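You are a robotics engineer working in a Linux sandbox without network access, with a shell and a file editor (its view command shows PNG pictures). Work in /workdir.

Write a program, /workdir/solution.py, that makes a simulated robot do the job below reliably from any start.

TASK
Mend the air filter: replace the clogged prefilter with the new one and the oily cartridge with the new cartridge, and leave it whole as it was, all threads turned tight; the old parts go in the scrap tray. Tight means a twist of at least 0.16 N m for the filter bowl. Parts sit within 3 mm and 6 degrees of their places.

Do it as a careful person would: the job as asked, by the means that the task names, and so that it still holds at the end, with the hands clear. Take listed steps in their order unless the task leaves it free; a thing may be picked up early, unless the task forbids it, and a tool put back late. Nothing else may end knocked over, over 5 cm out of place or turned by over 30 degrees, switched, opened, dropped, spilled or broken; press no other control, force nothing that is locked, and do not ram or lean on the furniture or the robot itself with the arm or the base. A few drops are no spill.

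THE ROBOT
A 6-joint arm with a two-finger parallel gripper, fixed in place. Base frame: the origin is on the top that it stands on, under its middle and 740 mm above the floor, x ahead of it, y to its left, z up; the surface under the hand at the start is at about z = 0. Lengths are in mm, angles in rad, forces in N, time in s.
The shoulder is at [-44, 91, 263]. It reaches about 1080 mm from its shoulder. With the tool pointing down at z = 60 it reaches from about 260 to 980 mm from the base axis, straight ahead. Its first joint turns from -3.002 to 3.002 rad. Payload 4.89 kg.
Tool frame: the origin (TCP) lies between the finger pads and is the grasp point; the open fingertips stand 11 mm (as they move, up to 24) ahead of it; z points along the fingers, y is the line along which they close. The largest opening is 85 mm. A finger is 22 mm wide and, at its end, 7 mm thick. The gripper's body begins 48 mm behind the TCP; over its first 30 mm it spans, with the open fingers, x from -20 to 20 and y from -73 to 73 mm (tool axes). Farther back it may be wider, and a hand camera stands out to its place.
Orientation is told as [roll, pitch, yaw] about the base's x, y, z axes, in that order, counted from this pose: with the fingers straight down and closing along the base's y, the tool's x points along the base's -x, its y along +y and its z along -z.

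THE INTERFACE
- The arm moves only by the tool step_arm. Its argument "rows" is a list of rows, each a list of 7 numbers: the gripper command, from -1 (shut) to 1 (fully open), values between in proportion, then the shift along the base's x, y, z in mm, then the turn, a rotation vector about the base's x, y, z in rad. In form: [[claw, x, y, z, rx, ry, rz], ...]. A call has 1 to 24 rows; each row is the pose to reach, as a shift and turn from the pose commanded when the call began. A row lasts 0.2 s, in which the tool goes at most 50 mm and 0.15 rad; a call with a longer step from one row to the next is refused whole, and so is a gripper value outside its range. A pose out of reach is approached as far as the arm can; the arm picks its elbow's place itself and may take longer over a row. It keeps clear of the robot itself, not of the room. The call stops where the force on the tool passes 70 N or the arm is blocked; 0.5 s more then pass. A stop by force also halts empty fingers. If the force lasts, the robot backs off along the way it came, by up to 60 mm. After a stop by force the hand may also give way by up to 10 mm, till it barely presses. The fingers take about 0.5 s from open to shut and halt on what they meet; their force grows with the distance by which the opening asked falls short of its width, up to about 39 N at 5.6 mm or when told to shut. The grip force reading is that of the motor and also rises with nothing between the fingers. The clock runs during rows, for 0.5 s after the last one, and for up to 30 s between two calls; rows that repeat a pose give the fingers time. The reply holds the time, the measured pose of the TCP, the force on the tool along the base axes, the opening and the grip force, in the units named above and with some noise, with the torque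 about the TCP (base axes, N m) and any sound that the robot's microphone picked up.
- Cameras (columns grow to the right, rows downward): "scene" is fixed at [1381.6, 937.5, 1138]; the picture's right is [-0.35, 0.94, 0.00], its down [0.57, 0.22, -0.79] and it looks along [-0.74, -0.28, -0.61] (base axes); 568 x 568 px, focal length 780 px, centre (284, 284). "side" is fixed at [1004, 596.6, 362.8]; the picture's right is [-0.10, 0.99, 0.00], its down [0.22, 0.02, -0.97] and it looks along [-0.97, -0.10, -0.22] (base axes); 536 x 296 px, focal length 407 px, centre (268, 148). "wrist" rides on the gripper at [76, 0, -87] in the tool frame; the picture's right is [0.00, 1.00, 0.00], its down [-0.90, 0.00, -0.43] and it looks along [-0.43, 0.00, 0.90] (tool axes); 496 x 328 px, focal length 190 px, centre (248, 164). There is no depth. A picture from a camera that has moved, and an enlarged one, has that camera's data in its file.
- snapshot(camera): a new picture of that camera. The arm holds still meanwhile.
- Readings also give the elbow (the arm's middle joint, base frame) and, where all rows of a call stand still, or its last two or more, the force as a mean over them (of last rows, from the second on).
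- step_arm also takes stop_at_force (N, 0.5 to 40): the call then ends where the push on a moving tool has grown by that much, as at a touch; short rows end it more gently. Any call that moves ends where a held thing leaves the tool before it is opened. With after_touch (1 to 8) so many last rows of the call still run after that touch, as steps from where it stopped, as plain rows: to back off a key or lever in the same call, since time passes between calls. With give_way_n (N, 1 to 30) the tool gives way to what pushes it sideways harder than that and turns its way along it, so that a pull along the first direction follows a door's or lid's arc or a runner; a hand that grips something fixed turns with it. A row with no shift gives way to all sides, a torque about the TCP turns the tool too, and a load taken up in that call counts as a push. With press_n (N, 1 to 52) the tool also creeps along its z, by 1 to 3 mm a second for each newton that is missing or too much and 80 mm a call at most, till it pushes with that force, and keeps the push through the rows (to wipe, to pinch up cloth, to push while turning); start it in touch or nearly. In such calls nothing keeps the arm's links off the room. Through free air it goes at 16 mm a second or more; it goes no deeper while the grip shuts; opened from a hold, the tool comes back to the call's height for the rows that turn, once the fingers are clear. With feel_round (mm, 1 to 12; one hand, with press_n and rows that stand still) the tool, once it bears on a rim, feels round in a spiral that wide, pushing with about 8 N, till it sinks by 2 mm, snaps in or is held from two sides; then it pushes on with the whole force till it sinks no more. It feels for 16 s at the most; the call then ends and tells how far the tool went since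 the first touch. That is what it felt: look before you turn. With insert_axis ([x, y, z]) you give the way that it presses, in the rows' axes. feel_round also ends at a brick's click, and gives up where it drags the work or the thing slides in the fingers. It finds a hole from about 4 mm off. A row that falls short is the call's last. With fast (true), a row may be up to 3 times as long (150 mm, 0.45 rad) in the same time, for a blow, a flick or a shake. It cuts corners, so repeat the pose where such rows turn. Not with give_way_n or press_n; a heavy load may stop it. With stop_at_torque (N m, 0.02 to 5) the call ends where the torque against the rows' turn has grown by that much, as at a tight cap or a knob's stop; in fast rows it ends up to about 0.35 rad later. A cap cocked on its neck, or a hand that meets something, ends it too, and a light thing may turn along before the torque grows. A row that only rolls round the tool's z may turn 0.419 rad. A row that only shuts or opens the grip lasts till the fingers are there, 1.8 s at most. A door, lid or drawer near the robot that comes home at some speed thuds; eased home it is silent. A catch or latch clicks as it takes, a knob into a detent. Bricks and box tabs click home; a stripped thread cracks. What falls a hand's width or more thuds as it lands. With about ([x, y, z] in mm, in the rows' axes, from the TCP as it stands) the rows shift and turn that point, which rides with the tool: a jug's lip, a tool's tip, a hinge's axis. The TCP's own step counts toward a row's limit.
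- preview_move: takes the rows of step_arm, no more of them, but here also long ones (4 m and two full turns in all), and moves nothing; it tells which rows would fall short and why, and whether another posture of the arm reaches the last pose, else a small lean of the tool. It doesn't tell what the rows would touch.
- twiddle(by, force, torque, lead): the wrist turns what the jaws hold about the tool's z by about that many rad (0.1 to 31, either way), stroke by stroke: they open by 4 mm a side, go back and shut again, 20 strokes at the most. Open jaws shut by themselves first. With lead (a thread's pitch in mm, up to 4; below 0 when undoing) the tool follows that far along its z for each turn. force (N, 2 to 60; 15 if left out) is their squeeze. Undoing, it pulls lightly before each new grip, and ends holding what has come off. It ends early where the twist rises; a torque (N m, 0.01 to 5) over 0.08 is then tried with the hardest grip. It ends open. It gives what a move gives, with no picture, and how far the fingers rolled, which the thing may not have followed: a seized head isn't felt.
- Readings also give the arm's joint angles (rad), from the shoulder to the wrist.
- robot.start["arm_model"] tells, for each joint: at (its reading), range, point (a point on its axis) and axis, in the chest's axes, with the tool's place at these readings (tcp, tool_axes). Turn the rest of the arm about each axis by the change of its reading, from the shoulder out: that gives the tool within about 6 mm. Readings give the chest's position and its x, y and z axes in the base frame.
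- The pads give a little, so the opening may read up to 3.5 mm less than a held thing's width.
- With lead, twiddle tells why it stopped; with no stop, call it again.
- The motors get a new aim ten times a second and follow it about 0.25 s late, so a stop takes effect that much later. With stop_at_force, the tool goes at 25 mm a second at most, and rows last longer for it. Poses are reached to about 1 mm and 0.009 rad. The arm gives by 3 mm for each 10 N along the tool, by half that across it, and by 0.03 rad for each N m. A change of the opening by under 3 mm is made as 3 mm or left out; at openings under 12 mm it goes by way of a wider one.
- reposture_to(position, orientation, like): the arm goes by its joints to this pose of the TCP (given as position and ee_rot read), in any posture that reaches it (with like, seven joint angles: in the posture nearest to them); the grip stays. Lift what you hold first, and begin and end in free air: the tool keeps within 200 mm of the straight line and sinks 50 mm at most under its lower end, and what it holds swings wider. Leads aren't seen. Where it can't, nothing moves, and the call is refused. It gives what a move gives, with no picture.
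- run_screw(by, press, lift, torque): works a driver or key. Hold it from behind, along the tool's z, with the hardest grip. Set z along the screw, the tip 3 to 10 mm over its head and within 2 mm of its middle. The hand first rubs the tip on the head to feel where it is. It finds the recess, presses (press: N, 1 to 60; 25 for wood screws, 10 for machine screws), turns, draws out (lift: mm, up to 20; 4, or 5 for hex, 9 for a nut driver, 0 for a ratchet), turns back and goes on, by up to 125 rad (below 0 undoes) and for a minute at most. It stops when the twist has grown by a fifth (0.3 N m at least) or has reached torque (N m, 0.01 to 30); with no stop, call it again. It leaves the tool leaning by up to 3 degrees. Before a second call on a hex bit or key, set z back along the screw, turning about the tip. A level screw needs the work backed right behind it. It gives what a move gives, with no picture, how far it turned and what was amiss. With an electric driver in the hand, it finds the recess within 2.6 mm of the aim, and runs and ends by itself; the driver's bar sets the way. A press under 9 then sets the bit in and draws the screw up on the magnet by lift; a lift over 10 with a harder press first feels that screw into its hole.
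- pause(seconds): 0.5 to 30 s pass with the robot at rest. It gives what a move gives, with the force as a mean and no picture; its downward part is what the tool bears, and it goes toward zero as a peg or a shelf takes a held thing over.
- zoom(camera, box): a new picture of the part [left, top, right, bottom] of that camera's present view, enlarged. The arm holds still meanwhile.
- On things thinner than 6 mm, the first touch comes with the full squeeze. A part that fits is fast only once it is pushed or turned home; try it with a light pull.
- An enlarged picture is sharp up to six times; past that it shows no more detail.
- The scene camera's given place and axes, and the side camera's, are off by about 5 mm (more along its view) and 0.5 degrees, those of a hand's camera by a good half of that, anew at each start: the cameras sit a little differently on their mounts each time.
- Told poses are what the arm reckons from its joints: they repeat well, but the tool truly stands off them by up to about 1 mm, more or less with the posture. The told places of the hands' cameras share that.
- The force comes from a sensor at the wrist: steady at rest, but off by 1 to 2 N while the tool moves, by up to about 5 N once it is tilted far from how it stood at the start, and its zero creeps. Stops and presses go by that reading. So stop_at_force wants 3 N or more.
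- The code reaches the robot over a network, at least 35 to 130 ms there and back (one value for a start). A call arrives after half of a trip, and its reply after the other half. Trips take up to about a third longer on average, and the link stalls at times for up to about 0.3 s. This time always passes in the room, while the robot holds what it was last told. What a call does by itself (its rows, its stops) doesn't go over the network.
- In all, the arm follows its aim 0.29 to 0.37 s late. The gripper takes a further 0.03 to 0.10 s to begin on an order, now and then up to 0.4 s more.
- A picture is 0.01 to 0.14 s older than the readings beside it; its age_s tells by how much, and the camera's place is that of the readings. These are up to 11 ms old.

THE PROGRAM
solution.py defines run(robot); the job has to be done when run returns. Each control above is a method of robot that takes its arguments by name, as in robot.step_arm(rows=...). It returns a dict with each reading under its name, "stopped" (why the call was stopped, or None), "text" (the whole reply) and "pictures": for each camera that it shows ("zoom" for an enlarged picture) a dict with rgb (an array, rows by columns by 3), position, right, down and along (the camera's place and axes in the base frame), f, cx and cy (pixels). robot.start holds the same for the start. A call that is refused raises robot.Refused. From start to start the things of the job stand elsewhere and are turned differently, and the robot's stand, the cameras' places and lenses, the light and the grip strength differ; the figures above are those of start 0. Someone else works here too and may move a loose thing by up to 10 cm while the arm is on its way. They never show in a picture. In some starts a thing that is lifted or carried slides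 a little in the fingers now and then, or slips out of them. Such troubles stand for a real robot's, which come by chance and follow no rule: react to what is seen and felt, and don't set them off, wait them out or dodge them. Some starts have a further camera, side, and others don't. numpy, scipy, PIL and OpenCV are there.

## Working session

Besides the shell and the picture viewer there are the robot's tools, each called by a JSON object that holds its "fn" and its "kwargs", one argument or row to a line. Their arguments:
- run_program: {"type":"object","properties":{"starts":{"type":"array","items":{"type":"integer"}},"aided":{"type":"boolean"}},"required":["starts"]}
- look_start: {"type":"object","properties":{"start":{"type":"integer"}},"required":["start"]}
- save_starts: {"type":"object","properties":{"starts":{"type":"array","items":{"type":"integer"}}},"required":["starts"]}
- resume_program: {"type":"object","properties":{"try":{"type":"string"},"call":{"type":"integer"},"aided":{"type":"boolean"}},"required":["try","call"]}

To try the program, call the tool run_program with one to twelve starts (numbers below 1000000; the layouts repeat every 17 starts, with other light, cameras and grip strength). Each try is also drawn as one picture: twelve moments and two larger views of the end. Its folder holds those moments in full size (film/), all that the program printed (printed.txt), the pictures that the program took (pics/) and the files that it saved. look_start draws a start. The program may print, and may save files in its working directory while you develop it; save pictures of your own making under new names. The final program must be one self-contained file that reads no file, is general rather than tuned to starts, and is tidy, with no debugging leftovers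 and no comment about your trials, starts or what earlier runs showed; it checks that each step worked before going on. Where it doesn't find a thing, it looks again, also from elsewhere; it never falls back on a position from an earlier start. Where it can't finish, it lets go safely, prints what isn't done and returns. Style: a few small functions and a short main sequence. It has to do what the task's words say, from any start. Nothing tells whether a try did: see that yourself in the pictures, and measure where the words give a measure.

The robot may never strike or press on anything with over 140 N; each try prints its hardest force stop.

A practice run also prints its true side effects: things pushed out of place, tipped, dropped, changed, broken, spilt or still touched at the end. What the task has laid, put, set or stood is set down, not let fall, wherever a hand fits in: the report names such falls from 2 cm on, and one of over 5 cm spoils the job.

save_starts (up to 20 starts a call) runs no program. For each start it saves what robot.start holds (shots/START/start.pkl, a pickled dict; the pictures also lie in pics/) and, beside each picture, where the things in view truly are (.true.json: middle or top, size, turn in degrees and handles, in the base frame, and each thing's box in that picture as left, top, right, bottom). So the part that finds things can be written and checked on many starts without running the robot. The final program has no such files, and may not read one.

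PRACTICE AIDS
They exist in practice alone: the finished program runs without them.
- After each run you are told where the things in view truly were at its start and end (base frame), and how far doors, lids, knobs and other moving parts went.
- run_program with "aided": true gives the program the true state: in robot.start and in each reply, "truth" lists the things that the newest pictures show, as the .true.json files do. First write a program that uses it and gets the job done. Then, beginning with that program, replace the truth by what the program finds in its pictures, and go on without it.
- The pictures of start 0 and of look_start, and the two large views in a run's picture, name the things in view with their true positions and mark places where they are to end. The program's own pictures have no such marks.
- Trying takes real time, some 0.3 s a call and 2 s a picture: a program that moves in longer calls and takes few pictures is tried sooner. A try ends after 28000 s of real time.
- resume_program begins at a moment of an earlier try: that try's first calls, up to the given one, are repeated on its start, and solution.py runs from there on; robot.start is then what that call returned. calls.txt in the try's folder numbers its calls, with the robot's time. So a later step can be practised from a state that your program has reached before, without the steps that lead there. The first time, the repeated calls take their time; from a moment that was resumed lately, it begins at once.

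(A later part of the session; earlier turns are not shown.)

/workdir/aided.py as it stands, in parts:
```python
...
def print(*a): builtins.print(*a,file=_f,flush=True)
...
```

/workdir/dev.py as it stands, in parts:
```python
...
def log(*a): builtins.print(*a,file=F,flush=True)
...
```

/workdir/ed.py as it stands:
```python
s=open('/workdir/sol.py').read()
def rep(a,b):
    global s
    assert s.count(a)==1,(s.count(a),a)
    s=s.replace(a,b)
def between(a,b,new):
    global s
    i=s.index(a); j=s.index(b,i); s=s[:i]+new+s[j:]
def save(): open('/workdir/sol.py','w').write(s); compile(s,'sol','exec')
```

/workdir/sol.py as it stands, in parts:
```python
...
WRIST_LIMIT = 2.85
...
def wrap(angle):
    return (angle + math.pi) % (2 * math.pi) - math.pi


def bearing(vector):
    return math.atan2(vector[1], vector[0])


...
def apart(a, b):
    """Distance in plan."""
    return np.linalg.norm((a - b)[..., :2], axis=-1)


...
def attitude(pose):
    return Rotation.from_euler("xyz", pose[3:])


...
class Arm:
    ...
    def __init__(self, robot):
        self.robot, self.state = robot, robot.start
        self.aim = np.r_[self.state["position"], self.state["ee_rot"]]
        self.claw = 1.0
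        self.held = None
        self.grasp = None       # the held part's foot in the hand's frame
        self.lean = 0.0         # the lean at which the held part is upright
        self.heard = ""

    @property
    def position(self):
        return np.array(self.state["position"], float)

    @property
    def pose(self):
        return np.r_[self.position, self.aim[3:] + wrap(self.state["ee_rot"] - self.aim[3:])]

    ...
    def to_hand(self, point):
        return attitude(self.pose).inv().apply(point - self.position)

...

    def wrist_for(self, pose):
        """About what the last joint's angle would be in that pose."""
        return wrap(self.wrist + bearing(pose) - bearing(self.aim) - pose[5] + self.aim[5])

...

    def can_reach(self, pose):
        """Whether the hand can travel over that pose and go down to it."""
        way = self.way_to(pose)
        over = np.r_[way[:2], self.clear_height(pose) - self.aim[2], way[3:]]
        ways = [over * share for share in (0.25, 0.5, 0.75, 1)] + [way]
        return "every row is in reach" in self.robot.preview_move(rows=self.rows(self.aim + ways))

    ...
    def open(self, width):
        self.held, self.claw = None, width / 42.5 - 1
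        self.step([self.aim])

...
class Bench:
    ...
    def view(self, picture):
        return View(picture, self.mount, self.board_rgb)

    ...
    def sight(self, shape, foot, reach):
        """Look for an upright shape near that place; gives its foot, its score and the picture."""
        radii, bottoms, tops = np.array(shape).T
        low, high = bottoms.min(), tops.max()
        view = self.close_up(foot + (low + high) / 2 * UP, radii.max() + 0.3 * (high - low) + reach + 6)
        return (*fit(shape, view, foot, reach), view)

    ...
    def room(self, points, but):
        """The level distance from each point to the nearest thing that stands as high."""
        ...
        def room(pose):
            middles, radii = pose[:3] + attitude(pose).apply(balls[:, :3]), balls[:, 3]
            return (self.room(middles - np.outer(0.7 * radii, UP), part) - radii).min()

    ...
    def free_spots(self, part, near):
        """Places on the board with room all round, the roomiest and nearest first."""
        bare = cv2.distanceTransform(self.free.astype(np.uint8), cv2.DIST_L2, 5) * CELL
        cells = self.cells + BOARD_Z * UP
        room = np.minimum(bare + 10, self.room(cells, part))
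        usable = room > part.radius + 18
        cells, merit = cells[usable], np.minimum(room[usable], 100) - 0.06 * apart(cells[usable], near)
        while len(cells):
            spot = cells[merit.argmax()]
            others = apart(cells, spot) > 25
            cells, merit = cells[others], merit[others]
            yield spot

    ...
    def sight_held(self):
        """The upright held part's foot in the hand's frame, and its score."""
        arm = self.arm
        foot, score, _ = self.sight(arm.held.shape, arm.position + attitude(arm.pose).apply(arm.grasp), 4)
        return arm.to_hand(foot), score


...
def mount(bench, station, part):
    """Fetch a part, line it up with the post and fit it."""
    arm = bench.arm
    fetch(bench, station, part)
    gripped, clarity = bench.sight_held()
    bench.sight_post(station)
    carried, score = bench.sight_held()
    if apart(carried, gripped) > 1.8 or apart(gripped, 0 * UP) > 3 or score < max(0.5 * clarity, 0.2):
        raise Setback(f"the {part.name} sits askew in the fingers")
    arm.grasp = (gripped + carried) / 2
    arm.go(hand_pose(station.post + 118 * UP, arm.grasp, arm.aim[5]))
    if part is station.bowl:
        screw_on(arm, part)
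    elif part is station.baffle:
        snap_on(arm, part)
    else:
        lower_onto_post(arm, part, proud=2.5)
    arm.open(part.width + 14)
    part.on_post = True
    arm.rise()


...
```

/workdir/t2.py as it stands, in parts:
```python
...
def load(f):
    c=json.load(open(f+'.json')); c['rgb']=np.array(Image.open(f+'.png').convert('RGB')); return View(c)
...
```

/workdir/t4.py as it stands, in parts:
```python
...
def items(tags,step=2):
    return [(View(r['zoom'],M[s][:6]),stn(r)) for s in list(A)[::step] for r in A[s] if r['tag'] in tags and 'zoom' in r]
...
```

View /tmp/a.png

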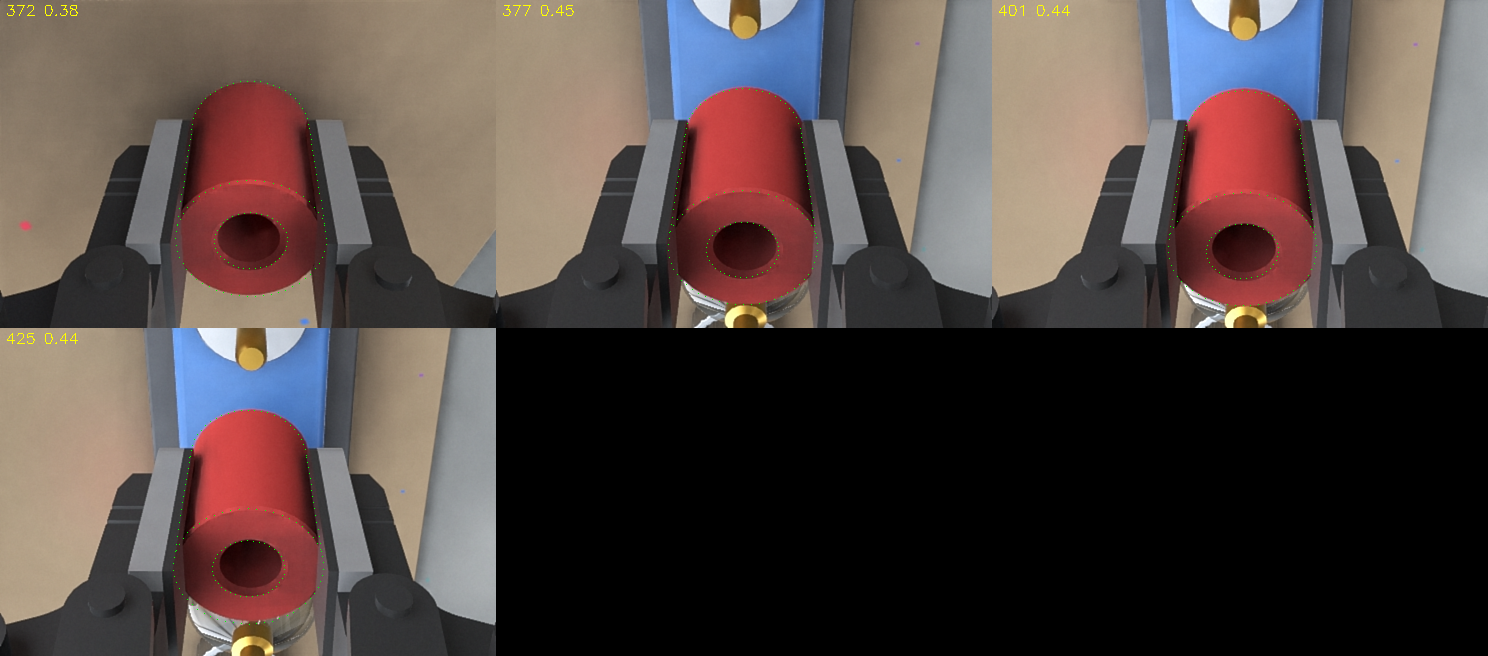

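```bash
cd /workdir && cat held.py; python3 - <<'EOF'
import pickle,numpy as np,glob,collections
from sol import *
L=pickle.load(open('runs/026_start48/log.pkl','rb'))
for r in L:
    if r['n'] in (409,410): p=r['pic']; print(r['n'],p['position'],np.round(p['along'],4),p['f'],p['cx'],p['cy'])
S=collections.defaultdict(list)
for d in sorted(glob.glob('runs/02[26]_*')+glob.glob('runs/018_*')):
    L=[r for r in pickle.load(open(d+'/log.pkl','rb')) if 'sight_held' in r['tag']]
    loc=lambda r: np.array([r['pic'][k] for k in('right','down','along')])@(r['foot']-np.array(r['pic']['position']))
    for a,b in zip(L,L[1:]):
        if a['foot'][2]<50<b['foot'][2]:
            e=loc(b)-loc(a); S[round(a['shape'][0][0])].append((np.hypot(e[0],0.9*e[1]+0.43*e[2]),e[0],0.9*e[1]+0.43*e[2]))
for k,v in S.items(): v=np.array(v); print(k,len(v),np.sort(v[:,0])[::-1][:10].round(2),'median',np.median(v,axis=0).round(2))
EOF
```

```text
import sys,pickle,glob,re; from sol import *
np.set_printoptions(precision=2,suppress=True,linewidth=200)
for d in sorted(glob.glob(f'runs/{sys.argv[1]}_start*')):
    L=[r for r in pickle.load(open(d+'/log.pkl','rb')) if 'sight_held' in r['tag'] and 'shape' in r]
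    M={}
    for l in open(d+'/out.txt'):
        m=re.match(r'(\d+) M .* t [\d.]+ (\[.*?\]) (\[.*?\]) F (\[.*?\])',l)
        if m: M[int(m[1])]=(np.array(eval(m[2])),np.array(eval(m[3])),eval(m[4]))
    o=[]
    for a,b in zip(L[::2],L[1::2]):
        q=[]
        for r in (a,b):
            p=r['pic']; ax=np.array([p[k] for k in('right','down','along')]); c=ax@(r['foot']-np.array(p['position']))
            pos,rot,F=M[max(k for k in M if k<r['n'])]
            R=Rotation.from_euler('xyz',rot)
            q.append((c,R.inv().apply(r['foot']-pos),R.inv().apply(np.array(p['position'])-pos)))
        o.append('%d:%s'%(len(a['shape'])*10+int(a['shape'][0][0])%10,(q[1][1]-q[0][1])[:2].round(1).tolist())+'c%s'%((q[1][2]-q[0][2]).round(1).tolist() if len(sys.argv)>2 else ''))
    print(d[9:],' '.join(o))
409 [290.8 589.9 308.8] [-0.3157 -0.2962 -0.9015] 748.2 251.9 252.6
410 [290.8 589.9 308.8] [-0.3156 -0.2962 -0.9015] 310.2 252.1 80.0
13 78 [2.6  1.98 1.55 1.49 1.34 1.28 1.08 1.05 1.05 1.01] median [ 0.44 -0.04  0.27]
17 83 [0.61 0.51 0.39 0.35 0.33 0.29 0.29 0.29 0.28 0.27] median [0.11 0.   0.03]
6 75 [1.01 0.95 0.95 0.88 0.85 0.85 0.79 0.79 0.76 0.73] median [ 0.45 -0.07 -0.11]
```

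```bash
cd /workdir && python3 - <<'EOF'
import pickle,glob,numpy as np
for f in sorted(glob.glob('shots/*/start.pkl'),key=lambda s:int(s.split('/')[1]))[:17]:
    s=pickle.load(open(f,'rb')); p=np.array(s['position']); c=np.array(s['chest position']); j=s['joint angles']
    d=p-c; print(f[6:9],p,s['ee_rot'][2],c,s['chest axes'][0],j[0],j[-1],round(np.hypot(*d[:2])*np.sin(np.arctan2(d[1],d[0])-j[0])), s['arm_model'][0] if f.startswith('shots/0/') and isinstance(s['arm_model'],list) else '')
print(str(s['arm_model'])[:900])
EOF
```

```text
0/s [234.  404.4 342.1] 0.0 [-2.000e-01  3.000e-01  2.629e+02] [1.0, 0.0, 0.0] 0.853 0.853 89 
1/s [-58.3 630.2 282.3] 0.0 [-0.000e+00  1.000e-01  2.631e+02] [1.0, 0.0002, 0.0] 1.546 1.545 74 
2/s [  80.8 -515.7  294.5] 0.004 [2.000e-01 0.000e+00 2.629e+02] [1.0, 0.0004, 0.0] -1.792 -1.796 192 
3/s [ 84.8 566.8 296.1] 0.0 [ -0.    0.  262.9] [1.0, 0.0, 0.0] 1.29 1.29 76 
4/s [200.2 398.4 329.2] 0.0 [ 1.000e-01 -1.000e-01  2.629e+02] [1.0, 0.0, 0.0] 0.909 0.909 87 
5/s [327.4 378.  355.1] 0.002 [1.000e-01 1.000e-01 2.633e+02] [1.0, 0.0002, 0.0] 0.661 0.661 97 
6/s [ 394.5 -388.5  346.9] 0.002 [-1.000e-01  0.000e+00  2.629e+02] [1.0, 0.0004, 0.0] -1.124 -1.126 188 
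7/s [ 478.6 -370.9  323.9] -0.002 [ 2.00e-01 -1.00e-01  2.63e+02] [1.0, 0.0, 0.0] -0.967 -0.965 183 
8/s [ 52.  478.  332.6] -0.005 [1.00e-01 1.00e-01 2.63e+02] [1.0, 0.0, 0.0] 1.304 1.309 76 
9/s [ 378.7 -232.8  376. ] 0.002 [ 1.00e-01 -0.00e+00  2.63e+02] [1.0, 0.0004, 0.0] -0.977 -0.979 184 
10/ [ 498.1 -397.3  320. ] 0.0 [-1.00e-01 -1.00e-01  2.63e+02] [1.0, 0.0, 0.0] -0.965 -0.965 183 
11/ [  20.1 -605.5  272.6] 0.0 [ 2.000e-01 -0.000e+00  2.631e+02] [1.0, 0.0004, 0.0] -1.861 -1.861 192 
12/ [ 73.3 473.2 293.1] 0.0 [0.000e+00 2.000e-01 2.631e+02] [1.0, 0.0, 0.0] 1.255 1.257 77 
13/ [ 532.5 -347.9  365.1] 0.0 [-2.000e-01  0.000e+00  2.631e+02] [1.0, 0.0, 0.0] -0.866 -0.866 180 
14/ [-189.8  489.9  342.7] -0.002 [-2.00e-01 -1.00e-01  2.63e+02] [1.0, 0.0, 0.0] 1.796 1.798 75 
15/ [236.7 474.1 291.8] 0.0 [-1.000e-01  2.000e-01  2.629e+02] [1.0, 0.0, 0.0] 0.946 0.946 85 
16/ [383.1 293.9 345.5] 0.002 [-1.000e-01 -0.000e+00  2.631e+02] [1.0, 0.0002, 0.0] 0.426 0.424 109 
{'at': [0.42499, -0.15237, 0.0, 1.96995, 1.81689, 1.5701, 0.42429], 'range': [[-2.96706, 2.96706], [-1.65806, 1.95477], [0.0, 0.0], [0.03491, 2.86234], [-1.15192, 4.76475], [-2.96706, 2.96706], [-3.05433, 3.05433]], 'point': [[60.0, 0.0, 0.0], [3.1, 125.7, 0.0], [3.1, 125.7, 0.0], [-1.7, -20.2, 420.1], [344.6, 136.5, 324.4], [292.3, 252.2, 324.4], [383.3, 293.5, 224.3]], 'axis': [[0.0, 0.0, 1.0], [-0.4124, 0.911, 0.0], [0.0, 0.0, 0.0], [-0.4124, 0.911, 0.0], [0.4124, -0.911, 0.0], [-0.911, -0.4124, 0.0007], [-0.0009, 0.0003, -1.0]], 'slides': [False, False, False, False, False, False, False], 'tcp': [383.1, 293.5, 82.3], 'tool_axes': [[-1.0, -0.0007, 0.0009], [-0.0007, 1.0, 0.0003], [-0.0009, 0.0003, -1.0]]}
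```

```bash
cd /workdir && cat > /tmp/e6.py <<'EOF'
import sys; sys.path.insert(0,'/workdir')
from ed import *
rep("""        self.heard = ""

""","""        self.heard = ""
        self.pivot = np.add(self.state["chest position"], self.state["arm_model"]["point"][0])
        off_line = bearing(self.position - self.pivot) - self.state["joint angles"][0]
        self.sidestep = apart(self.position, self.pivot) * math.sin(off_line)

""")
between("    def wrist_for(self, pose):","    def can_reach(",'''    def swing_to(self, pose):
        """About how far the first joint turns on the way to that pose."""
        start, end = (bearing(point - self.pivot) - math.asin(np.clip(self.sidestep / apart(point, self.pivot), -1, 1))
                      for point in (self.aim[:3], pose[:3]))
        return wrap(end - start)

    def wrist_for(self, pose):
        """About what the last joint's angle would be in that pose."""
        return wrap(self.wrist + self.swing_to(pose) - pose[5] + self.aim[5])

    def way_to(self, pose):
        """The change of pose that leads there, turning the way that the wrist allows."""
        wrist = np.clip(self.wrist_for(pose), -WRIST_LIMIT - 0.1, WRIST_LIMIT + 0.1)
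        return np.r_[(pose - self.aim)[:5], self.wrist + self.swing_to(pose) - wrist]

''')
rep("""        foot, score, _ = self.sight(arm.held.shape, arm.position + attitude(arm.pose).apply(arm.grasp), 4)
        return arm.to_hand(foot), score
""","""        foot, score, view = self.sight(arm.held.shape, arm.position + attitude(arm.pose).apply(arm.grasp), 4)
        as_at_start = self.lens.told_eye + view.told_axes @ (foot - view.told_eye) @ self.lens.told_axes
        return attitude(self.lens_pose).inv().apply(as_at_start - self.lens_pose[:3]), score
""")
rep('''        """Places on the board with room all round, the roomiest and nearest first."""''','''        """Places on the board with room all round; roomy ones nearby and not hard by the base first."""''')
rep("""        cells, merit = cells[usable], np.minimum(room[usable], 100) - 0.06 * apart(cells[usable], near)
""","""        merit = np.minimum(room, 100) - 0.06 * apart(cells, near) + 0.5 * np.minimum(apart(cells, self.arm.pivot), 400)
        cells, merit = cells[usable], merit[usable]
""")
rep("""    if apart(carried, gripped) > 1.8 or""","""    limit = 1.8 if part is station.bowl else 3
    if apart(carried, gripped) > limit or""")
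save()
EOF
python3 /tmp/e6.py; awk 'length>120' sol.py; grep -h "sight_held foot" runs/0{18,22,26}_*/out.txt | grep "filter bowl" | awk '{print $NF}' | sort | uniq -c; grep -h -B12 "lower_onto_post>press" runs/02[56]_*/out.txt | grep -E "touch.*STOP|post>press" | cut -c1-170
```

```text
    117 0)
      2 1)
409 M mount>snap_on>lower_onto_post>touch 19 {'stop_at_force': 4} t 685.8 [233.1, 534.8, 133.5] [0.0, 0.001, -2.358] F [-0.1, 0.4, 0.3] T 0.01 w 20.8 j -2.909 STOP stoppe
410 M mount>snap_on>lower_onto_post>press 2 {'press_n': 10, 'feel_round': 3} t 693.1 [233.1, 533.7, 128.5] [-0.012, 0.014, -2.356] F [0.0, 1.3, 1.3] T 0.02 w 20.8 j -2.91
499 M mount>snap_on>lower_onto_post>touch 19 {'stop_at_force': 4} t 684.5 [232.3, 533.5, 133.0] [0.002, -0.002, -2.402] F [-1.3, 0.1, -0.1] T 0.02 w 20.7 j -2.864 STOP st
500 M mount>snap_on>lower_onto_post>press 2 {'press_n': 10, 'feel_round': 3} t 690.8 [232.2, 532.2, 128.5] [-0.012, 0.004, -2.4] F [-0.7, 1.2, 1.0] T 0.0 w 20.7 j -2.873 
```

```bash
cd /workdir && wc -l sol.py && sed -n 1,380p sol.py
```

```text
1063 sol.py
"""Mend the air filter.

At each of its two posts the bowl, the baffle and the old element are taken off, the old
element goes in the scrap tray, and the post is rebuilt with the new element.
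Lengths are in mm, angles in rad, forces in N, twists in N m.
"""
import math
from contextlib import suppress
from dataclasses import dataclass
from itertools import islice

import cv2
import numpy as np
from scipy.optimize import least_squares
from scipy.spatial.transform import Rotation

UP = np.array([0.0, 0.0, 1.0])
FLAT = np.array([1.0, 1.0, 0.0])

BOARD_Z, TRAY_FLOOR_Z, TRAY_RIM_Z, BLOCK_Z = 6, 10, 34, 56
CLEAR_Z = 165           # what is carried at this height passes over the bowls
SURVEY_Z = 340
FINGERTIPS = 24         # how far they stand ahead of the grasp point
WRIST_LIMIT = 2.85
MOST_LEAN = 1.25        # of the hand, close above the board
POST_SPACING = 84
THREAD_PITCH = 2
TIGHT = 0.28
SEEN = 0.33             # least outline score of a thing that is really there
PLAIN = 0.45            # and the score that leaves no doubt
CELL = 2                # size of a map cell
TRIES = 6
YAWS = np.linspace(0, 2 * math.pi, 32, endpoint=False)

# Shapes are stacks of cylinders: (radius, bottom, top).
BOSS = [(21, 56, 65)]
POST = [(4.9, 65, 106.4), (3.75, 108, 108)]
DRAIN = [(6.4, 80.6, 86.8), (3.9, 87.9, 95)]
RING = [(26.4, 14.2, 14.2), (22.6, 14.2, 14.2)]
CUP = [(26.6, 0, 14.2), (23, 14.2, 60)]
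BAFFLE = [(17.1, 0, 2), (10.35, 2, 13)]
ELEMENT = [(13, 0, 34), (6.3, 34, 34)]

# Colours are log ratios to the board's: (darkest, lightest, red/green, green/blue, tolerance).
BOARD_RGB = np.array([145.0, 128.0, 101.0])
ANY_TAN = (-0.5, 0.3, 0.0, 0.0, 0.15)       # before the board's own colour has been measured
TAN = (-0.5, 0.3, 0.0, 0.0, 0.11)
GREY = (-0.3, 0.25, -0.15, -0.2, 0.11)
BLUE = (-0.9, 0.2, -0.43, -0.53, 0.2)
TRAY_RED = (-1.3, 0.4, 0.72, -0.11, 0.33)
RED = (-0.9, 0.1, 0.84, -0.12, 0.22)
WHITE = (0.25, 1.0, -0.12, -0.14, 0.11)
BROWN = (-0.9, -0.1, 0.3, 0.19, 0.15)
BLACK = (-1.4, -0.5, -0.03, -0.16, 0.13)
SLATE = (-1.2, -0.35, -0.13, -0.2, 0.11)
BRASS = (-1.6, 0.8, 0.1, 0.58, 0.44)


class Setback(Exception):
    """A step did not work out and has to be tried again."""


class OutOfReach(Setback):
    """The arm fell short of a pose."""


@dataclass
class Fallen:
    """How a part looks when it lies on its side."""
    shape: list
    rests: list                 # ways to lie: slope of its axis and height of its patch
    seen: float                 # least outline score


@dataclass(eq=False)
class Part:
    name: str
    shape: list
    colour: tuple
    patch: tuple                # radius and height of the patch that shows the colour
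    radius: float
    height: float
    seat: float                 # height of its foot when it is home on the post
    grip: float                 # height of the grasp point over its foot
    width: float                # between the fingers
    fallen: Fallen = None
    place: np.ndarray = None    # of its foot; None while that is not known
    axis: np.ndarray = None     # from its foot to its top
    on_post: bool = False
    proud: float = 0.0          # how far it stands over its seat, having fallen onto the post

    @property
    def stands(self):
        return self.axis[2] > 0.9


@dataclass(eq=False)
class Station:
    post: np.ndarray
    yaw: float                  # keeps the hand's camera on the side away from the other post
    bowl: Part
    baffle: Part
    old: Part
    new: Part

    def shape(self, also=None):
        """What shows of the post with the parts that are on it, and also with this one."""
        fitted = [part for part in (self.old, self.new, self.baffle, self.bowl) if part.on_post or part is also]
        if self.bowl in fitted:
            return raised(self.bowl.shape, self.bowl.seat)
        stack = BOSS if self.baffle in fitted else BOSS + POST
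        return stack + [piece for part in fitted for piece in raised(part.shape, part.seat)]


def make_station(post, other_post, old, new):
    def element(name, colour):
        return Part(name, ELEMENT, colour, (13, 20), 13, 34, seat=65, grip=33, width=26,
                    fallen=Fallen(ELEMENT, [(0, 12.5)], 0.42))

    bowl = Part("bowl", DRAIN + RING, BRASS, (6, 88), 27, 95, seat=56, grip=58, width=46.5,
                fallen=Fallen(DRAIN + CUP, [(-0.07, 22), (-0.19, 17)], 0.27))
    baffle = Part("baffle", BAFFLE, SLATE, (15, 6), 17, 15, seat=99, grip=28, width=20.7)
    station = Station(post, bearing(other_post - post), bowl, baffle, element(*old), element(*new))
    station.bowl.on_post = station.baffle.on_post = station.old.on_post = True
    return station


# ---------------------------------------------------------------- geometry

def wrap(angle):
    return (angle + math.pi) % (2 * math.pi) - math.pi


def bearing(vector):
    return math.atan2(vector[1], vector[0])


def heading(angle):
    return np.array([math.cos(angle), math.sin(angle), 0.0])


def apart(a, b):
    """Distance in plan."""
    return np.linalg.norm((a - b)[..., :2], axis=-1)


def grid(centre, half, step):
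    """A level square of points round the centre."""
    line = np.arange(-half, half + step / 2, step)
    x, y = np.meshgrid(line, line)
    return centre + np.stack([x, y, 0 * x], axis=-1)


def ring_mean(image, inner, outer):
    """The mean of the image over a ring round each cell; radii in cells."""
    distance = apart(grid(0 * UP, math.ceil(outer), 1), 0 * UP)
    ring = ((distance >= inner) & (distance <= outer)).astype(np.float32)
    return cv2.filter2D(image.astype(np.float32), -1, ring / ring.sum(), borderType=cv2.BORDER_CONSTANT)


def patch_at(mask, weight):
    """The connected patch of the mask that gathers the most weight."""
    count, labels = cv2.connectedComponents(mask.astype(np.uint8))
    sums = np.bincount(labels.ravel(), (weight * mask).ravel(), count)
    return mask & (labels == sums.argmax())


def rectangle(points):
    """Centre, long axis and sides of the smallest rectangle round the points."""
    centre, sides, degrees = cv2.minAreaRect(points[:, :2].astype(np.float32))
    angle = math.radians(degrees + 90 * (sides[0] < sides[1]))
    return np.array([*centre, 0.0]), heading(angle), sorted(sides, reverse=True)


def attitude(pose):
    return Rotation.from_euler("xyz", pose[3:])


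def turn_between(start, end):
    """The rotation vector from one pose to another; it may be longer than half a turn."""
    *axis, cosine = (attitude(end) * attitude(start).inv()).as_quat()
    sine = np.linalg.norm(axis)
    return np.array(axis) * 2 * math.atan2(sine, cosine) / max(sine, 1e-9)


def hand_pose(point, offset, yaw, lean=0.0):
    """The pose that puts an offset, given in the hand's frame, at the point."""
    pose = np.r_[point, 0, lean, yaw]
    pose[:3] -= attitude(pose).apply(offset)
    return pose


def at_height(pose, z):
    return np.r_[pose[:2], z, pose[3:]]


def raised(shape, by):
    return [(radius, bottom + by, top + by) for radius, bottom, top in shape]


# ---------------------------------------------------------------- pictures

class View:
    """A picture with its camera; mount corrects the camera's told place and axes."""

    def __init__(self, picture, mount, board_rgb):
        self.rgb = picture["rgb"].astype(np.float32)
        self.focal = picture["f"]
        self.middle = np.array([picture["cx"], picture["cy"]]) - 0.5
        self.told_eye = np.array(picture["position"], float)
        self.told_axes = np.array([picture[key] for key in ("right", "down", "along")], float)
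        self.board_rgb = board_rgb
        self.slopes = {}
        self.set_mount(mount)

    def set_mount(self, mount):
        self.eye = self.told_eye + mount[:3] @ self.told_axes
        self.axes = Rotation.from_rotvec(mount[3:]).as_matrix() @ self.told_axes

    def project(self, points):
        local = (points - self.eye) @ self.axes.T
        return self.middle + self.focal * local[..., :2] / np.maximum(local[..., 2:], 1.0)

    def point_at(self, pixel, z):
        ray = (pixel - self.middle) / self.focal @ self.axes[:2] + self.axes[2]
        return self.eye + ray * (z - self.eye[2]) / ray[2]

    def sample(self, image, points):
        at = self.project(points).astype(np.float32)
        return cv2.remap(image, at[..., 0], at[..., 1], cv2.INTER_LINEAR)

    def shows(self, colour, points, leeway=0.0):
        """Which points of a 2-D array have this colour; leeway allows for shade and shine."""
        darkest, lightest, red, yellow, tolerance = colour
        tone = np.log((self.sample(self.rgb, points) + 8) / (self.board_rgb + 8))
        light = tone.mean(axis=-1)
        off = np.hypot(tone[..., 0] - tone[..., 1] - red, tone[..., 1] - tone[..., 2] - yellow)
        return (darkest - leeway < light) & (light < lightest + leeway) & (off < tolerance * (1 + leeway))

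    def edges(self, points, normals, blur):
        """How clearly (0 to 1) an edge with the given normal runs through each point."""
        if blur not in self.slopes:
            soft = cv2.GaussianBlur(self.rgb, (0, 0), blur)
            self.slopes[blur] = [cv2.Sobel(soft, -1, i, 1 - i) * blur * 0.31 for i in (1, 0)]
        gx, gy = (self.sample(slope, points) for slope in self.slopes[blur])
        across = np.linalg.norm(gx * normals[:, :1] + gy * normals[:, 1:], axis=-1)
        along = np.linalg.norm(gx * normals[:, 1:] - gy * normals[:, :1], axis=-1)
        step = np.maximum(across - 0.7 * along, 0)
        return step / (step + 30)


def contours(shape, eye):
    """Points and tangents of the rims and flanks of an upright shape at the origin."""
    points, tangents = [], []
    distance = math.hypot(*eye[:2])
    for radius, bottom, top in shape:
        round_it = np.linspace(0, 2 * math.pi, int(24 + 2.5 * radius), endpoint=False)
        for z in {bottom, top}:
            points += [radius * heading(a) + z * UP for a in round_it]
            tangents += [heading(a + math.pi / 2) for a in round_it]
        if distance > radius and top > bottom:
            count = int((top - bottom) * distance / math.hypot(distance, eye[2] - top) / 1.5) + 1
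            for side in (-1, 1):
                flank = radius * heading(bearing(eye) + side * math.acos(radius / distance))
                points += [flank + z * UP for z in np.linspace(bottom, top, count + 2)[1:-1]]
                tangents += [UP] * count
    return np.array(points), np.array(tangents)


def hidden(shape, points, eye):
    """Which points the shape itself hides from the eye."""
    rays = eye - points
    nearest = -(points * rays * FLAT).sum(axis=1) / (rays * rays * FLAT).sum(axis=1)
    covered = np.zeros(len(points), bool)
    for radius, bottom, top in shape:
        if top > bottom:
            ends = (np.array([[bottom + 0.05], [top - 0.05]]) - points[:, 2]) / rays[:, 2]
            enter, leave = np.sort(np.clip(ends, 0, 1), axis=0)
            closest = points + np.clip(nearest, enter, leave)[:, None] * rays
            covered |= (leave > enter) & (apart(closest, 0 * UP) < radius - 0.05)
    return covered


def outline(shape, view, foot, axis):
    """The visible outline of a shape: points in space and their normals in the picture."""
    side = np.cross(axis, UP) if abs(axis[2]) < 0.9 else np.cross([0, 1, 0], axis)
    side = side / np.linalg.norm(side)
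    frame = np.array([side, np.cross(axis, side), axis])
    eye = frame @ (view.eye - foot)
    points, tangents = contours(shape, eye)
    visible = ~hidden(shape, points, eye)
    points, tangents = points[visible] @ frame + foot, tangents[visible] @ frame
    runs = view.project(points + 0.1 * tangents) - view.project(points)
    runs /= np.linalg.norm(runs, axis=1, keepdims=True) + 1e-9
    return points, runs[:, ::-1] * [1, -1]


def fit(shape, view, foot, reach, axis=UP):
    """Slide the shape at its height until its outline lies on edges; give its foot and score."""
    scale = view.focal / np.linalg.norm(view.eye - foot - axis * shape[0][2])
    for half, step in ((reach, 0.7), (1.2, 0.2), (0.25, 0.05)):
        shifts = grid(0 * UP, half, step).reshape(-1, 1, 3)
        points, normals = outline(shape, view, foot, axis)
        blur = round(max(1.2, 0.7 * step * scale), 1)
        scores = view.edges(points + shifts, normals, blur).mean(axis=1)
        foot = foot + shifts[scores.argmax(), 0]
    return foot, scores.max()


def fit_fallen(part, view, patch, axis, reach, spread):
    """Fit a lying part, turned by up to spread about its patch; give its foot, score and axis."""
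    for turns in (np.arange(-spread, spread + 0.01, 0.2), np.linspace(-0.12, 0.12, 7)):
        fits = [(*fit(part.fallen.shape, view, patch - part.patch[1] * turned, reach, turned), turned)
                for turned in Rotation.from_rotvec(np.outer(turns, UP)).apply(axis)]
        foot, score, axis = max(fits, key=lambda found: found[1])
        patch, reach = foot + part.patch[1] * axis, 3
    return foot, score, axis


def redness(view, post):
    """How red the element on a post looks through its bowl."""
    turns = bearing(view.eye - post) + np.linspace(-0.8, 0.8, 9)
    flank = np.array([[post + 13 * heading(turn) + z * UP for turn in turns] for z in range(67, 84)])
    rgb = view.sample(view.rgb, flank) + 8
    return np.percentile(rgb[..., 0] / rgb[..., 1], 85)


def spot_head(view):
    """The middle of a blue block with board all round it, or None."""
    step = 5
    points = grid(0 * UP, 1000, step)
    blue = ring_mean(view.shows(BLUE, points + 40 * UP), 0, 70 / step)
    tan = ring_mean(view.shows(ANY_TAN, points + BOARD_Z * UP), 90 / step, 140 / step)
    score = blue * tan
    return points[score > 0.8 * score.max()].mean(axis=0) if score.max() > 0.06 else None


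def fit_mount(views, posts):
    """Find the camera's mount and the posts' places that agree best with the bowls' drains."""
    def unpack(values):
        return values[:6], np.c_[values[6:].reshape(2, 2), np.zeros(2)]

    def misfit(values):
        mount, places = unpack(values)
        for view in views:
            view.set_mount(mount)
        errors = [(view.point_at(pixel, height) - places[i])[:2] for view, i, pixel in sightings]
        return np.concatenate(errors + [0.05 * mount[:3], 30 * mount[3:]])

    height = BLOCK_Z + 88
    values = np.r_[np.zeros(6), posts[:, :2].ravel()]
    scales = [1] * 3 + [0.01] * 3 + [1] * 4
    for reach in (11, 3):
        sightings = [(view, i, view.project(fit(DRAIN, view, post + BLOCK_Z * UP, reach)[0] + 88 * UP))
                     for view in views for i, post in enumerate(unpack(values)[1])]
        values = least_squares(misfit, values, loss="soft_l1", f_scale=0.3, x_scale=scales).x
        error = np.abs(misfit(values)[:-6]).mean()
    return (*unpack(values), error)


# ---------------------------------------------------------------- the arm

class Arm:
    """Moves the hand. A pose is x, y, z, roll, lean, yaw; aim is the one last commanded.

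    In the hand's frame z runs back from the fingers, they close along y, and the camera is at -x.
    """

    def __init__(self, robot):
        self.robot, self.state = robot, robot.start
        self.aim = np.r_[self.state["position"], self.state["ee_rot"]]
        self.claw = 1.0
        self.held = None
        self.grasp = None       # the held part's foot in the hand's frame
        self.lean = 0.0         # the lean at which the held part is upright
        self.heard = ""
        self.pivot = np.add(self.state["chest position"], self.state["arm_model"]["point"][0])
        off_line = bearing(self.position - self.pivot) - self.state["joint angles"][0]
        self.sidestep = apart(self.position, self.pivot) * math.sin(off_line)
```

```bash
cd /workdir && sed -n 380,740p sol.py
```

```text
    @property
    def position(self):
        return np.array(self.state["position"], float)

    @property
    def pose(self):
        return np.r_[self.position, self.aim[3:] + wrap(self.state["ee_rot"] - self.aim[3:])]

    @property
    def wrist(self):
        return self.state["joint angles"][-1]

    @property
    def lift(self):
        """The upward force on the hand."""
        return self.state["force"][2]

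    def to_hand(self, point):
        return attitude(self.pose).inv().apply(point - self.position)

    def rows(self, poses):
        return [np.r_[self.claw, pose[:3] - self.aim[:3], turn_between(self.aim, pose)].tolist() for pose in poses]

    def step(self, poses, **options):
        """One call through these poses; tells whether it ran to its end."""
        self.state = self.robot.step_arm(rows=self.rows(poses), **options)
        stopped = self.state["stopped"]
        short = any(key.startswith("out of reach") for key in self.state)
        self.heard += self.state.get("heard") or ""
        self.aim = self.pose if short or (stopped and "stop_at_force" not in options) else poses[-1].copy()
        if stopped or "press_n" in options:
            self.aim[2] = self.position[2]
        if self.held and self.state["grip_width"] < self.held.width - 6:
            part, self.held = self.held, None
            part.place, part.on_post = None, False
            raise Setback(f"the {part.name} slipped out of the fingers")
        if short:
            raise OutOfReach("the arm cannot reach that far")
        return not stopped

    def move(self, way, speed=40, settle=1, **options):
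        """Change the pose by so much, at most speed a row; tells whether the hand got there."""
        way = np.array(way, float)
        count = math.ceil(max(np.linalg.norm(way[:3]) / speed, np.linalg.norm(way[3:]) / 0.14, 1))
        poses = self.aim + np.outer(np.r_[1:count + 1, [count] * settle] / count, way)
        return all(self.step(poses[first:first + 20], **options) for first in range(0, len(poses), 20))

    def swing_to(self, pose):
        """About how far the first joint turns on the way to that pose."""
        start, end = (bearing(point - self.pivot) - math.asin(np.clip(self.sidestep / apart(point, self.pivot), -1, 1))
                      for point in (self.aim[:3], pose[:3]))
        return wrap(end - start)

    def wrist_for(self, pose):
        """About what the last joint's angle would be in that pose."""
        return wrap(self.wrist + self.swing_to(pose) - pose[5] + self.aim[5])

    def way_to(self, pose):
        """The change of pose that leads there, turning the way that the wrist allows."""
        wrist = np.clip(self.wrist_for(pose), -WRIST_LIMIT - 0.1, WRIST_LIMIT + 0.1)
        return np.r_[(pose - self.aim)[:5], self.wrist + self.swing_to(pose) - wrist]

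    def can_reach(self, pose):
        """Whether the hand can travel over that pose and go down to it."""
        way = self.way_to(pose)
        over = np.r_[way[:2], self.clear_height(pose) - self.aim[2], way[3:]]
        ways = [over * share for share in (0.25, 0.5, 0.75, 1)] + [way]
        return "every row is in reach" in self.robot.preview_move(rows=self.rows(self.aim + ways))

    def go(self, pose, speed=40):
        """Move through free air."""
        if not self.move(self.way_to(pose), speed, settle=3):
            raise Setback(f"the arm was stopped ({self.state['stopped']})")
        error = self.pose - self.aim
        self.aim += error * (0.3 if np.linalg.norm(error[:3]) < 1.3 else 1.0)

    def clear_height(self, pose):
        """How high the hand travels to that pose: over everything on the board."""
        if max(abs(pose[4]), abs(self.aim[4])) > 0.3:
            return SURVEY_Z
        return CLEAR_Z + (self.held.grip if self.held else FINGERTIPS)

    def rise(self, z=0):
        """Go straight up to a safe height, or to z if that is higher, as far as the arm reaches."""
        z = max(z, self.clear_height(self.aim))
        if self.aim[2] < z - 2:
            with suppress(OutOfReach):
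                self.go(at_height(self.aim, z), speed=20)

    def travel(self, pose):
        """Go over a pose at a safe height, or to it if it is higher."""
        self.rise()
        over = at_height(pose, max(pose[2], self.clear_height(pose)))
        try:
            self.go(over)
        except OutOfReach:
            self.go(np.r_[over[:3], self.aim[3:]])
            self.go(over)

    def touch(self, lowest, speed=2.5, force=4):
        """Lower the hand to that height; tells whether it met something on the way."""
        return not self.move([0, 0, lowest - self.aim[2], 0, 0, 0], speed, stop_at_force=force)

    def press(self, force, rows, **options):
        self.step([self.aim] * rows, press_n=force, **options)

    def open(self, width):
        self.held, self.claw = None, width / 42.5 - 1
        self.step([self.aim])

    def close_on(self, part):
        self.claw = -1.0
        self.step([self.aim])
        if abs(self.state["grip_width"] - part.width) > 4:
            self.open(part.width + 16)
            raise Setback(f"the fingers missed the {part.name}")
        self.held, self.grasp, self.lean = part, -part.grip * UP, 0.0

    def screw(self, angle):
        """Turn what is held along its thread; a positive angle undoes it."""
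        if not self.move([0, 0, THREAD_PITCH * angle / (2 * math.pi), 0, 0, angle]):
            raise Setback("the bowl is jammed")

    def rewind(self, wrist):
        """Turn the hand on the spot until its last joint has this angle."""
        if not self.move([0, 0, 0, 0, 0, self.wrist - wrist]):
            raise Setback("the hand cannot turn")


# ---------------------------------------------------------------- what is where

class Bench:
    """Looks at the work and keeps what is known about it."""

    def __init__(self, robot):
        self.robot, self.arm = robot, Arm(robot)
        self.mount, self.board_rgb = np.zeros(6), BOARD_RGB
        self.lens = self.view(robot.start["pictures"]["wrist"])
        self.lens_pose = self.arm.pose
        self.stations = []
        self.centre = self.along = None     # of the filter head
        self.cells = self.free = self.board = self.tray = None

    def view(self, picture):
        return View(picture, self.mount, self.board_rgb)

    def snapshot(self, camera="wrist"):
        return self.view(self.robot.snapshot(camera=camera)["pictures"][camera])

    def close_up(self, point, half):
        """An enlarged picture from the hand that shows half mm round the point."""
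        point = self.lens_pose[:3] + attitude(self.lens_pose).apply(self.arm.to_hand(point))
        size = np.array(self.lens.rgb.shape[1::-1])
        depth = (point - self.lens.eye) @ self.lens.axes[2]
        box = size * np.clip(half * self.lens.focal / depth / size[1], 1 / 12, 1 / 2)
        middle = np.clip(self.lens.project(point), box, size - box)
        corners = np.r_[middle - box, middle + box].astype(int).tolist()
        return self.view(self.robot.zoom(camera="wrist", box=corners)["pictures"]["zoom"])

    def sight(self, shape, foot, reach):
        """Look for an upright shape near that place; gives its foot, its score and the picture."""
        radii, bottoms, tops = np.array(shape).T
        low, high = bottoms.min(), tops.max()
        view = self.close_up(foot + (low + high) / 2 * UP, radii.max() + 0.3 * (high - low) + reach + 6)
        return (*fit(shape, view, foot, reach), view)

    def guesses_at_head(self):
        """Places where the head seems to be, from the fixed cameras first and then from the hand."""
        cameras = [name for name in ("scene", "side", "wrist") if name in self.robot.start["pictures"]]
        start = self.arm.pose
        for swing in (0, 0.4, -0.4, 0.8, -0.8):
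            if swing:
                self.look_down_on(Rotation.from_rotvec(swing * UP).apply(start[:3]), start[5] + swing)
            for camera in cameras:
                guess = spot_head(self.snapshot(camera))
                if guess is not None:
                    yield guess

    def look_down_on(self, point, yaw):
        """A picture with the hand's camera high above the point, if the arm gets there."""
        pose = hand_pose(point * FLAT + SURVEY_Z * UP, [-76, 0, 0], yaw)
        self.arm.rise()
        if self.arm.can_reach(pose):
            self.arm.travel(pose)
        return self.snapshot()

    def measure_block(self, guess):
        """Set the head's middle and long axis from its blue block; tells whether it is there."""
        view = self.look_down_on(guess, self.arm.aim[5])
        points = grid(guess * FLAT + BLOCK_Z * UP, 150, CELL)
        blue = view.shows(BLUE, points)
        blue &= ring_mean(blue, 0, 2) > 0.5
        blue &= patch_at(ring_mean(blue, 0, 26 / CELL) > 0.01, blue / (50 + apart(points, guess)))
        if blue.sum() * CELL ** 2 < 1500:
            return False
        self.centre, self.along, (length, width) = rectangle(points[blue])
        return 100 < length < 185 and 40 < width < 100

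    def find_head(self):
        """Find the head, calibrate the hand's camera on it and tell its two posts apart."""
        for guess in self.guesses_at_head():
            if not (self.measure_block(guess) and self.measure_block(self.centre)):
                continue
            yaw = bearing(self.along * np.sign(self.along @ self.centre))
            views = []
            for z, turn in ((260, -1.57), (190, -1.57), (190, 0), (260, 0), (260, 1.57), (190, 1.57)):
                self.arm.travel(hand_pose(self.centre, -z * UP, yaw + turn))
                views.append(self.close_up(self.centre + 115 * UP, 70))
            posts = self.centre + np.outer([-0.5, 0.5], POST_SPACING * self.along)
            mount, posts, error = fit_mount(views, posts)
            if error < 0.5 and abs(apart(*posts) - POST_SPACING) < 2:
                break
        else:
            raise Setback("the filter head was not found")
        self.mount, self.centre = mount, posts.mean(axis=0)
        around = grid(self.centre + BOARD_Z * UP, 130, 10)
        high = self.look_down_on(self.centre, self.arm.aim[5])
        self.board_rgb = np.median(high.sample(high.rgb, around)[high.shows(ANY_TAN, around)], axis=0)
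        first, second = sorted(posts, key=lambda post: -sum(redness(view, post) for view in views))
        self.stations = [make_station(first, second, ("clogged prefilter", BROWN), ("new prefilter", WHITE)),
                         make_station(second, first, ("oily cartridge", BLACK), ("new cartridge", RED))]

    def overviews(self):
        """Pictures of the whole board from ever more places."""
        across = [bearing(self.along) + turn for turn in (1.57, -1.57)]
        for shift in (0, -170, 170):
            for yaw in sorted(across, key=lambda a: abs(wrap(a - self.arm.aim[5]))):
                yield self.look_down_on(self.centre + shift * self.along, yaw)

    def survey(self):
        """Map the board, the free room on it and the scrap tray."""
        self.cells = grid(self.centre, 500, CELL)
        near_head = apart(self.cells, self.centre) < 130
        bare = np.zeros(near_head.shape, bool)
        tray = np.zeros(near_head.shape, bool)
        for count, view in enumerate(self.overviews()):
            bare |= ring_mean(view.shows(TAN, self.cells + BOARD_Z * UP), 0, 2) > 0.5
            tray = max(tray, patch_at(view.shows(TRAY_RED, self.cells + TRAY_RIM_Z * UP), 1.0), key=np.sum)
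            if count and tray.sum() * CELL ** 2 > 7000:
                break
        else:
            raise Setback("the scrap tray was not found")
        self.free = patch_at(bare, near_head)
        self.board, self.tray = rectangle(self.cells[self.free]), rectangle(self.cells[tray])

    @staticmethod
    def outside(box, points):
        """How far the points lie outside a rectangle; below 0 inside it."""
        centre, along, (length, width) = box
        offset = (points - centre) * FLAT
        return np.maximum(np.abs(offset @ along) - length / 2, np.abs(offset @ np.cross(UP, along)) - width / 2)

    def floor_at(self, point):
        if self.outside(self.tray, point) < 0:
            return TRAY_FLOOR_Z
        return BOARD_Z if self.outside(self.board, point) < 10 else 0

    def parts(self):
        return [part for s in self.stations for part in (s.bowl, s.baffle, s.old, s.new)]

    def room(self, points, but):
        """The level distance from each point to the nearest thing that stands as high."""
        z = points[..., 2]
        gaps = [np.where(z < top + 8, gap, np.inf) for gap, top in (
            (self.outside((self.centre, self.along, (170, 100)), points), 14),
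            (self.outside((self.centre, self.along, (206, 56)), points), BLOCK_Z),
            (np.abs(self.outside(self.tray, points)) - 4, TRAY_RIM_Z))]
        pillars = [(s.post, 27, s.bowl.seat + s.bowl.height if s.bowl.on_post else 114) for s in self.stations]
        pillars += [(p.place + share * p.height * p.axis, p.radius, p.place[2] + p.height) for p in self.parts()
                    if p is not but and p.place is not None and not p.on_post for share in (0.2, 0.8)]
        gaps += [np.where(z < top + 8, apart(points, place) - radius, np.inf) for place, radius, top in pillars]
        margin = 20 if but.place is None else max(20, self.outside(self.board, but.place) + but.radius + 5)
        gaps.append(margin + 0.5 * z - self.outside(self.board, points))    # things stand round the board
        return np.min(gaps, axis=0)

    def best_pose(self, part, poses):
        """Of these poses, one in reach with room for fingers, knuckles, camera and wrist."""
        half = part.width / 2 + 10
        hand = [(x, side * y, z, 0) for side in (-1, 1) for x, y, z in (
            (-11, half + 10, -FINGERTIPS), (11, half + 10, -FINGERTIPS), (0, half + 20, 15), (0, half + 32, 32),
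            (-50, 20, 65), (-95, 20, 65))]
        balls = np.array(hand + [(0, 0, z, 46 if z < 200 else 64) for z in range(100, 261, 32)])

        def room(pose):
            middles, radii = pose[:3] + attitude(pose).apply(balls[:, :3]), balls[:, 3]
            return (self.room(middles - np.outer(0.7 * radii, UP), part) - radii).min()

        def merit(pose):
            return min(room(pose), 25) - abs(self.arm.wrist_for(pose)) - 60 * abs(pose[4])

        roomy = [pose for pose in poses if room(pose) > (-8 if part is self.arm.held else -20)]
        return next(filter(self.arm.can_reach, sorted(roomy, key=merit, reverse=True)), None)

    def free_spots(self, part, near):
        """Places on the board with room all round; roomy ones nearby and not hard by the base first."""
        bare = cv2.distanceTransform(self.free.astype(np.uint8), cv2.DIST_L2, 5) * CELL
        cells = self.cells + BOARD_Z * UP
        room = np.minimum(bare + 10, self.room(cells, part))
        usable = room > part.radius + 18
        merit = np.minimum(room, 100) - 0.06 * apart(cells, near) + 0.5 * np.minimum(apart(cells, self.arm.pivot), 400)
        cells, merit = cells[usable], merit[usable]
        while len(cells):
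            spot = cells[merit.argmax()]
            others = apart(cells, spot) > 25
            cells, merit = cells[others], merit[others]
            yield spot

    def candidates(self, view, part, least):
        """Pixels where a patch of the part's colour has bare ground round it, the best first."""
        radius, height = part.patch
        points = self.cells + (BOARD_Z + height) * UP
        coloured = view.shows(part.colour, points)
        ground = ~coloured & np.any([view.shows(colour, points) for colour in (TAN, GREY, TRAY_RED)], axis=0)
        score = (ring_mean(coloured, 0, radius / CELL) * ring_mean(ground, (radius + 8) / CELL, (radius + 20) / CELL)
                 * np.exp(-np.maximum(self.outside(self.board, points), 0) / 150))
        score[self.outside((self.centre, self.along, (170, 60)), points) < 0] = 0
        score[view.project(points)[..., 1] > view.middle[1] + 0.07 * view.focal] = 0     # the fingers
        if part.colour is RED:
            score[self.outside(self.tray, points) < 8] = 0
        for _ in range(6):
            if score.max() > least:
                point = points.reshape(-1, 3)[score.argmax()]
                score[apart(points, point) < 25] = 0
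                yield view.project(point)

    def accept(self, part, view, foot, score, axis):
        """Take a fit for the part's place if it is clear, beside the head and of the right colour."""
        radius, height = part.patch
        head, patch = (self.centre, self.along, (200, 56)), foot + height * axis
        clear = score > (SEEN if axis[2] > 0.9 else part.fallen.seen)
        beside = self.outside(head, foot) > part.radius - 10 and self.outside(head, patch) > 5
        coloured = view.shows(part.colour, grid(patch, 0.7 * radius, 1), leeway=0.4).mean() > 0.42
        part.place, part.axis = (foot, axis) if clear and beside and coloured else (None, None)
        return part.place is not None

    def confirm(self, part, reach):
        """Measure a loose part's place anew from where the hand is."""
        if part.stands:
            foot, score, view = self.sight(part.shape, part.place, reach)
            found = foot, score, UP
        else:
            view = self.close_up(part.place + part.height / 2 * part.axis, 0.6 * part.height + reach)
            found = fit_fallen(part, view, part.place + part.patch[1] * part.axis, part.axis, reach, 0.2)
        if not self.accept(part, view, *found):
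            raise Setback(f"the {part.name} is not where it was")

    def examine(self, part, overview, pixel):
        """Look closely at a patch of the overview; tells whether it is the part, standing or fallen."""
        def patch_over_floor(height):
            return overview.point_at(pixel, self.floor_at(overview.point_at(pixel, BOARD_Z + height)) + height)

        foot, score, view = self.sight(part.shape, patch_over_floor(part.patch[1]) - part.patch[1] * UP, 8)
        found = foot, score, UP
        if score < PLAIN and part.fallen:
            wider = self.close_up(patch_over_floor(part.fallen.rests[0][1]), part.height + 10)
            for slope, height in part.fallen.rests:
                axis = math.sqrt(1 - slope ** 2) * heading(0) + slope * UP
                lying = fit_fallen(part, wider, patch_over_floor(height), axis, 7, math.pi)
                if lying[1] > max(found[1], part.fallen.seen):
                    view, found = wider, lying
```

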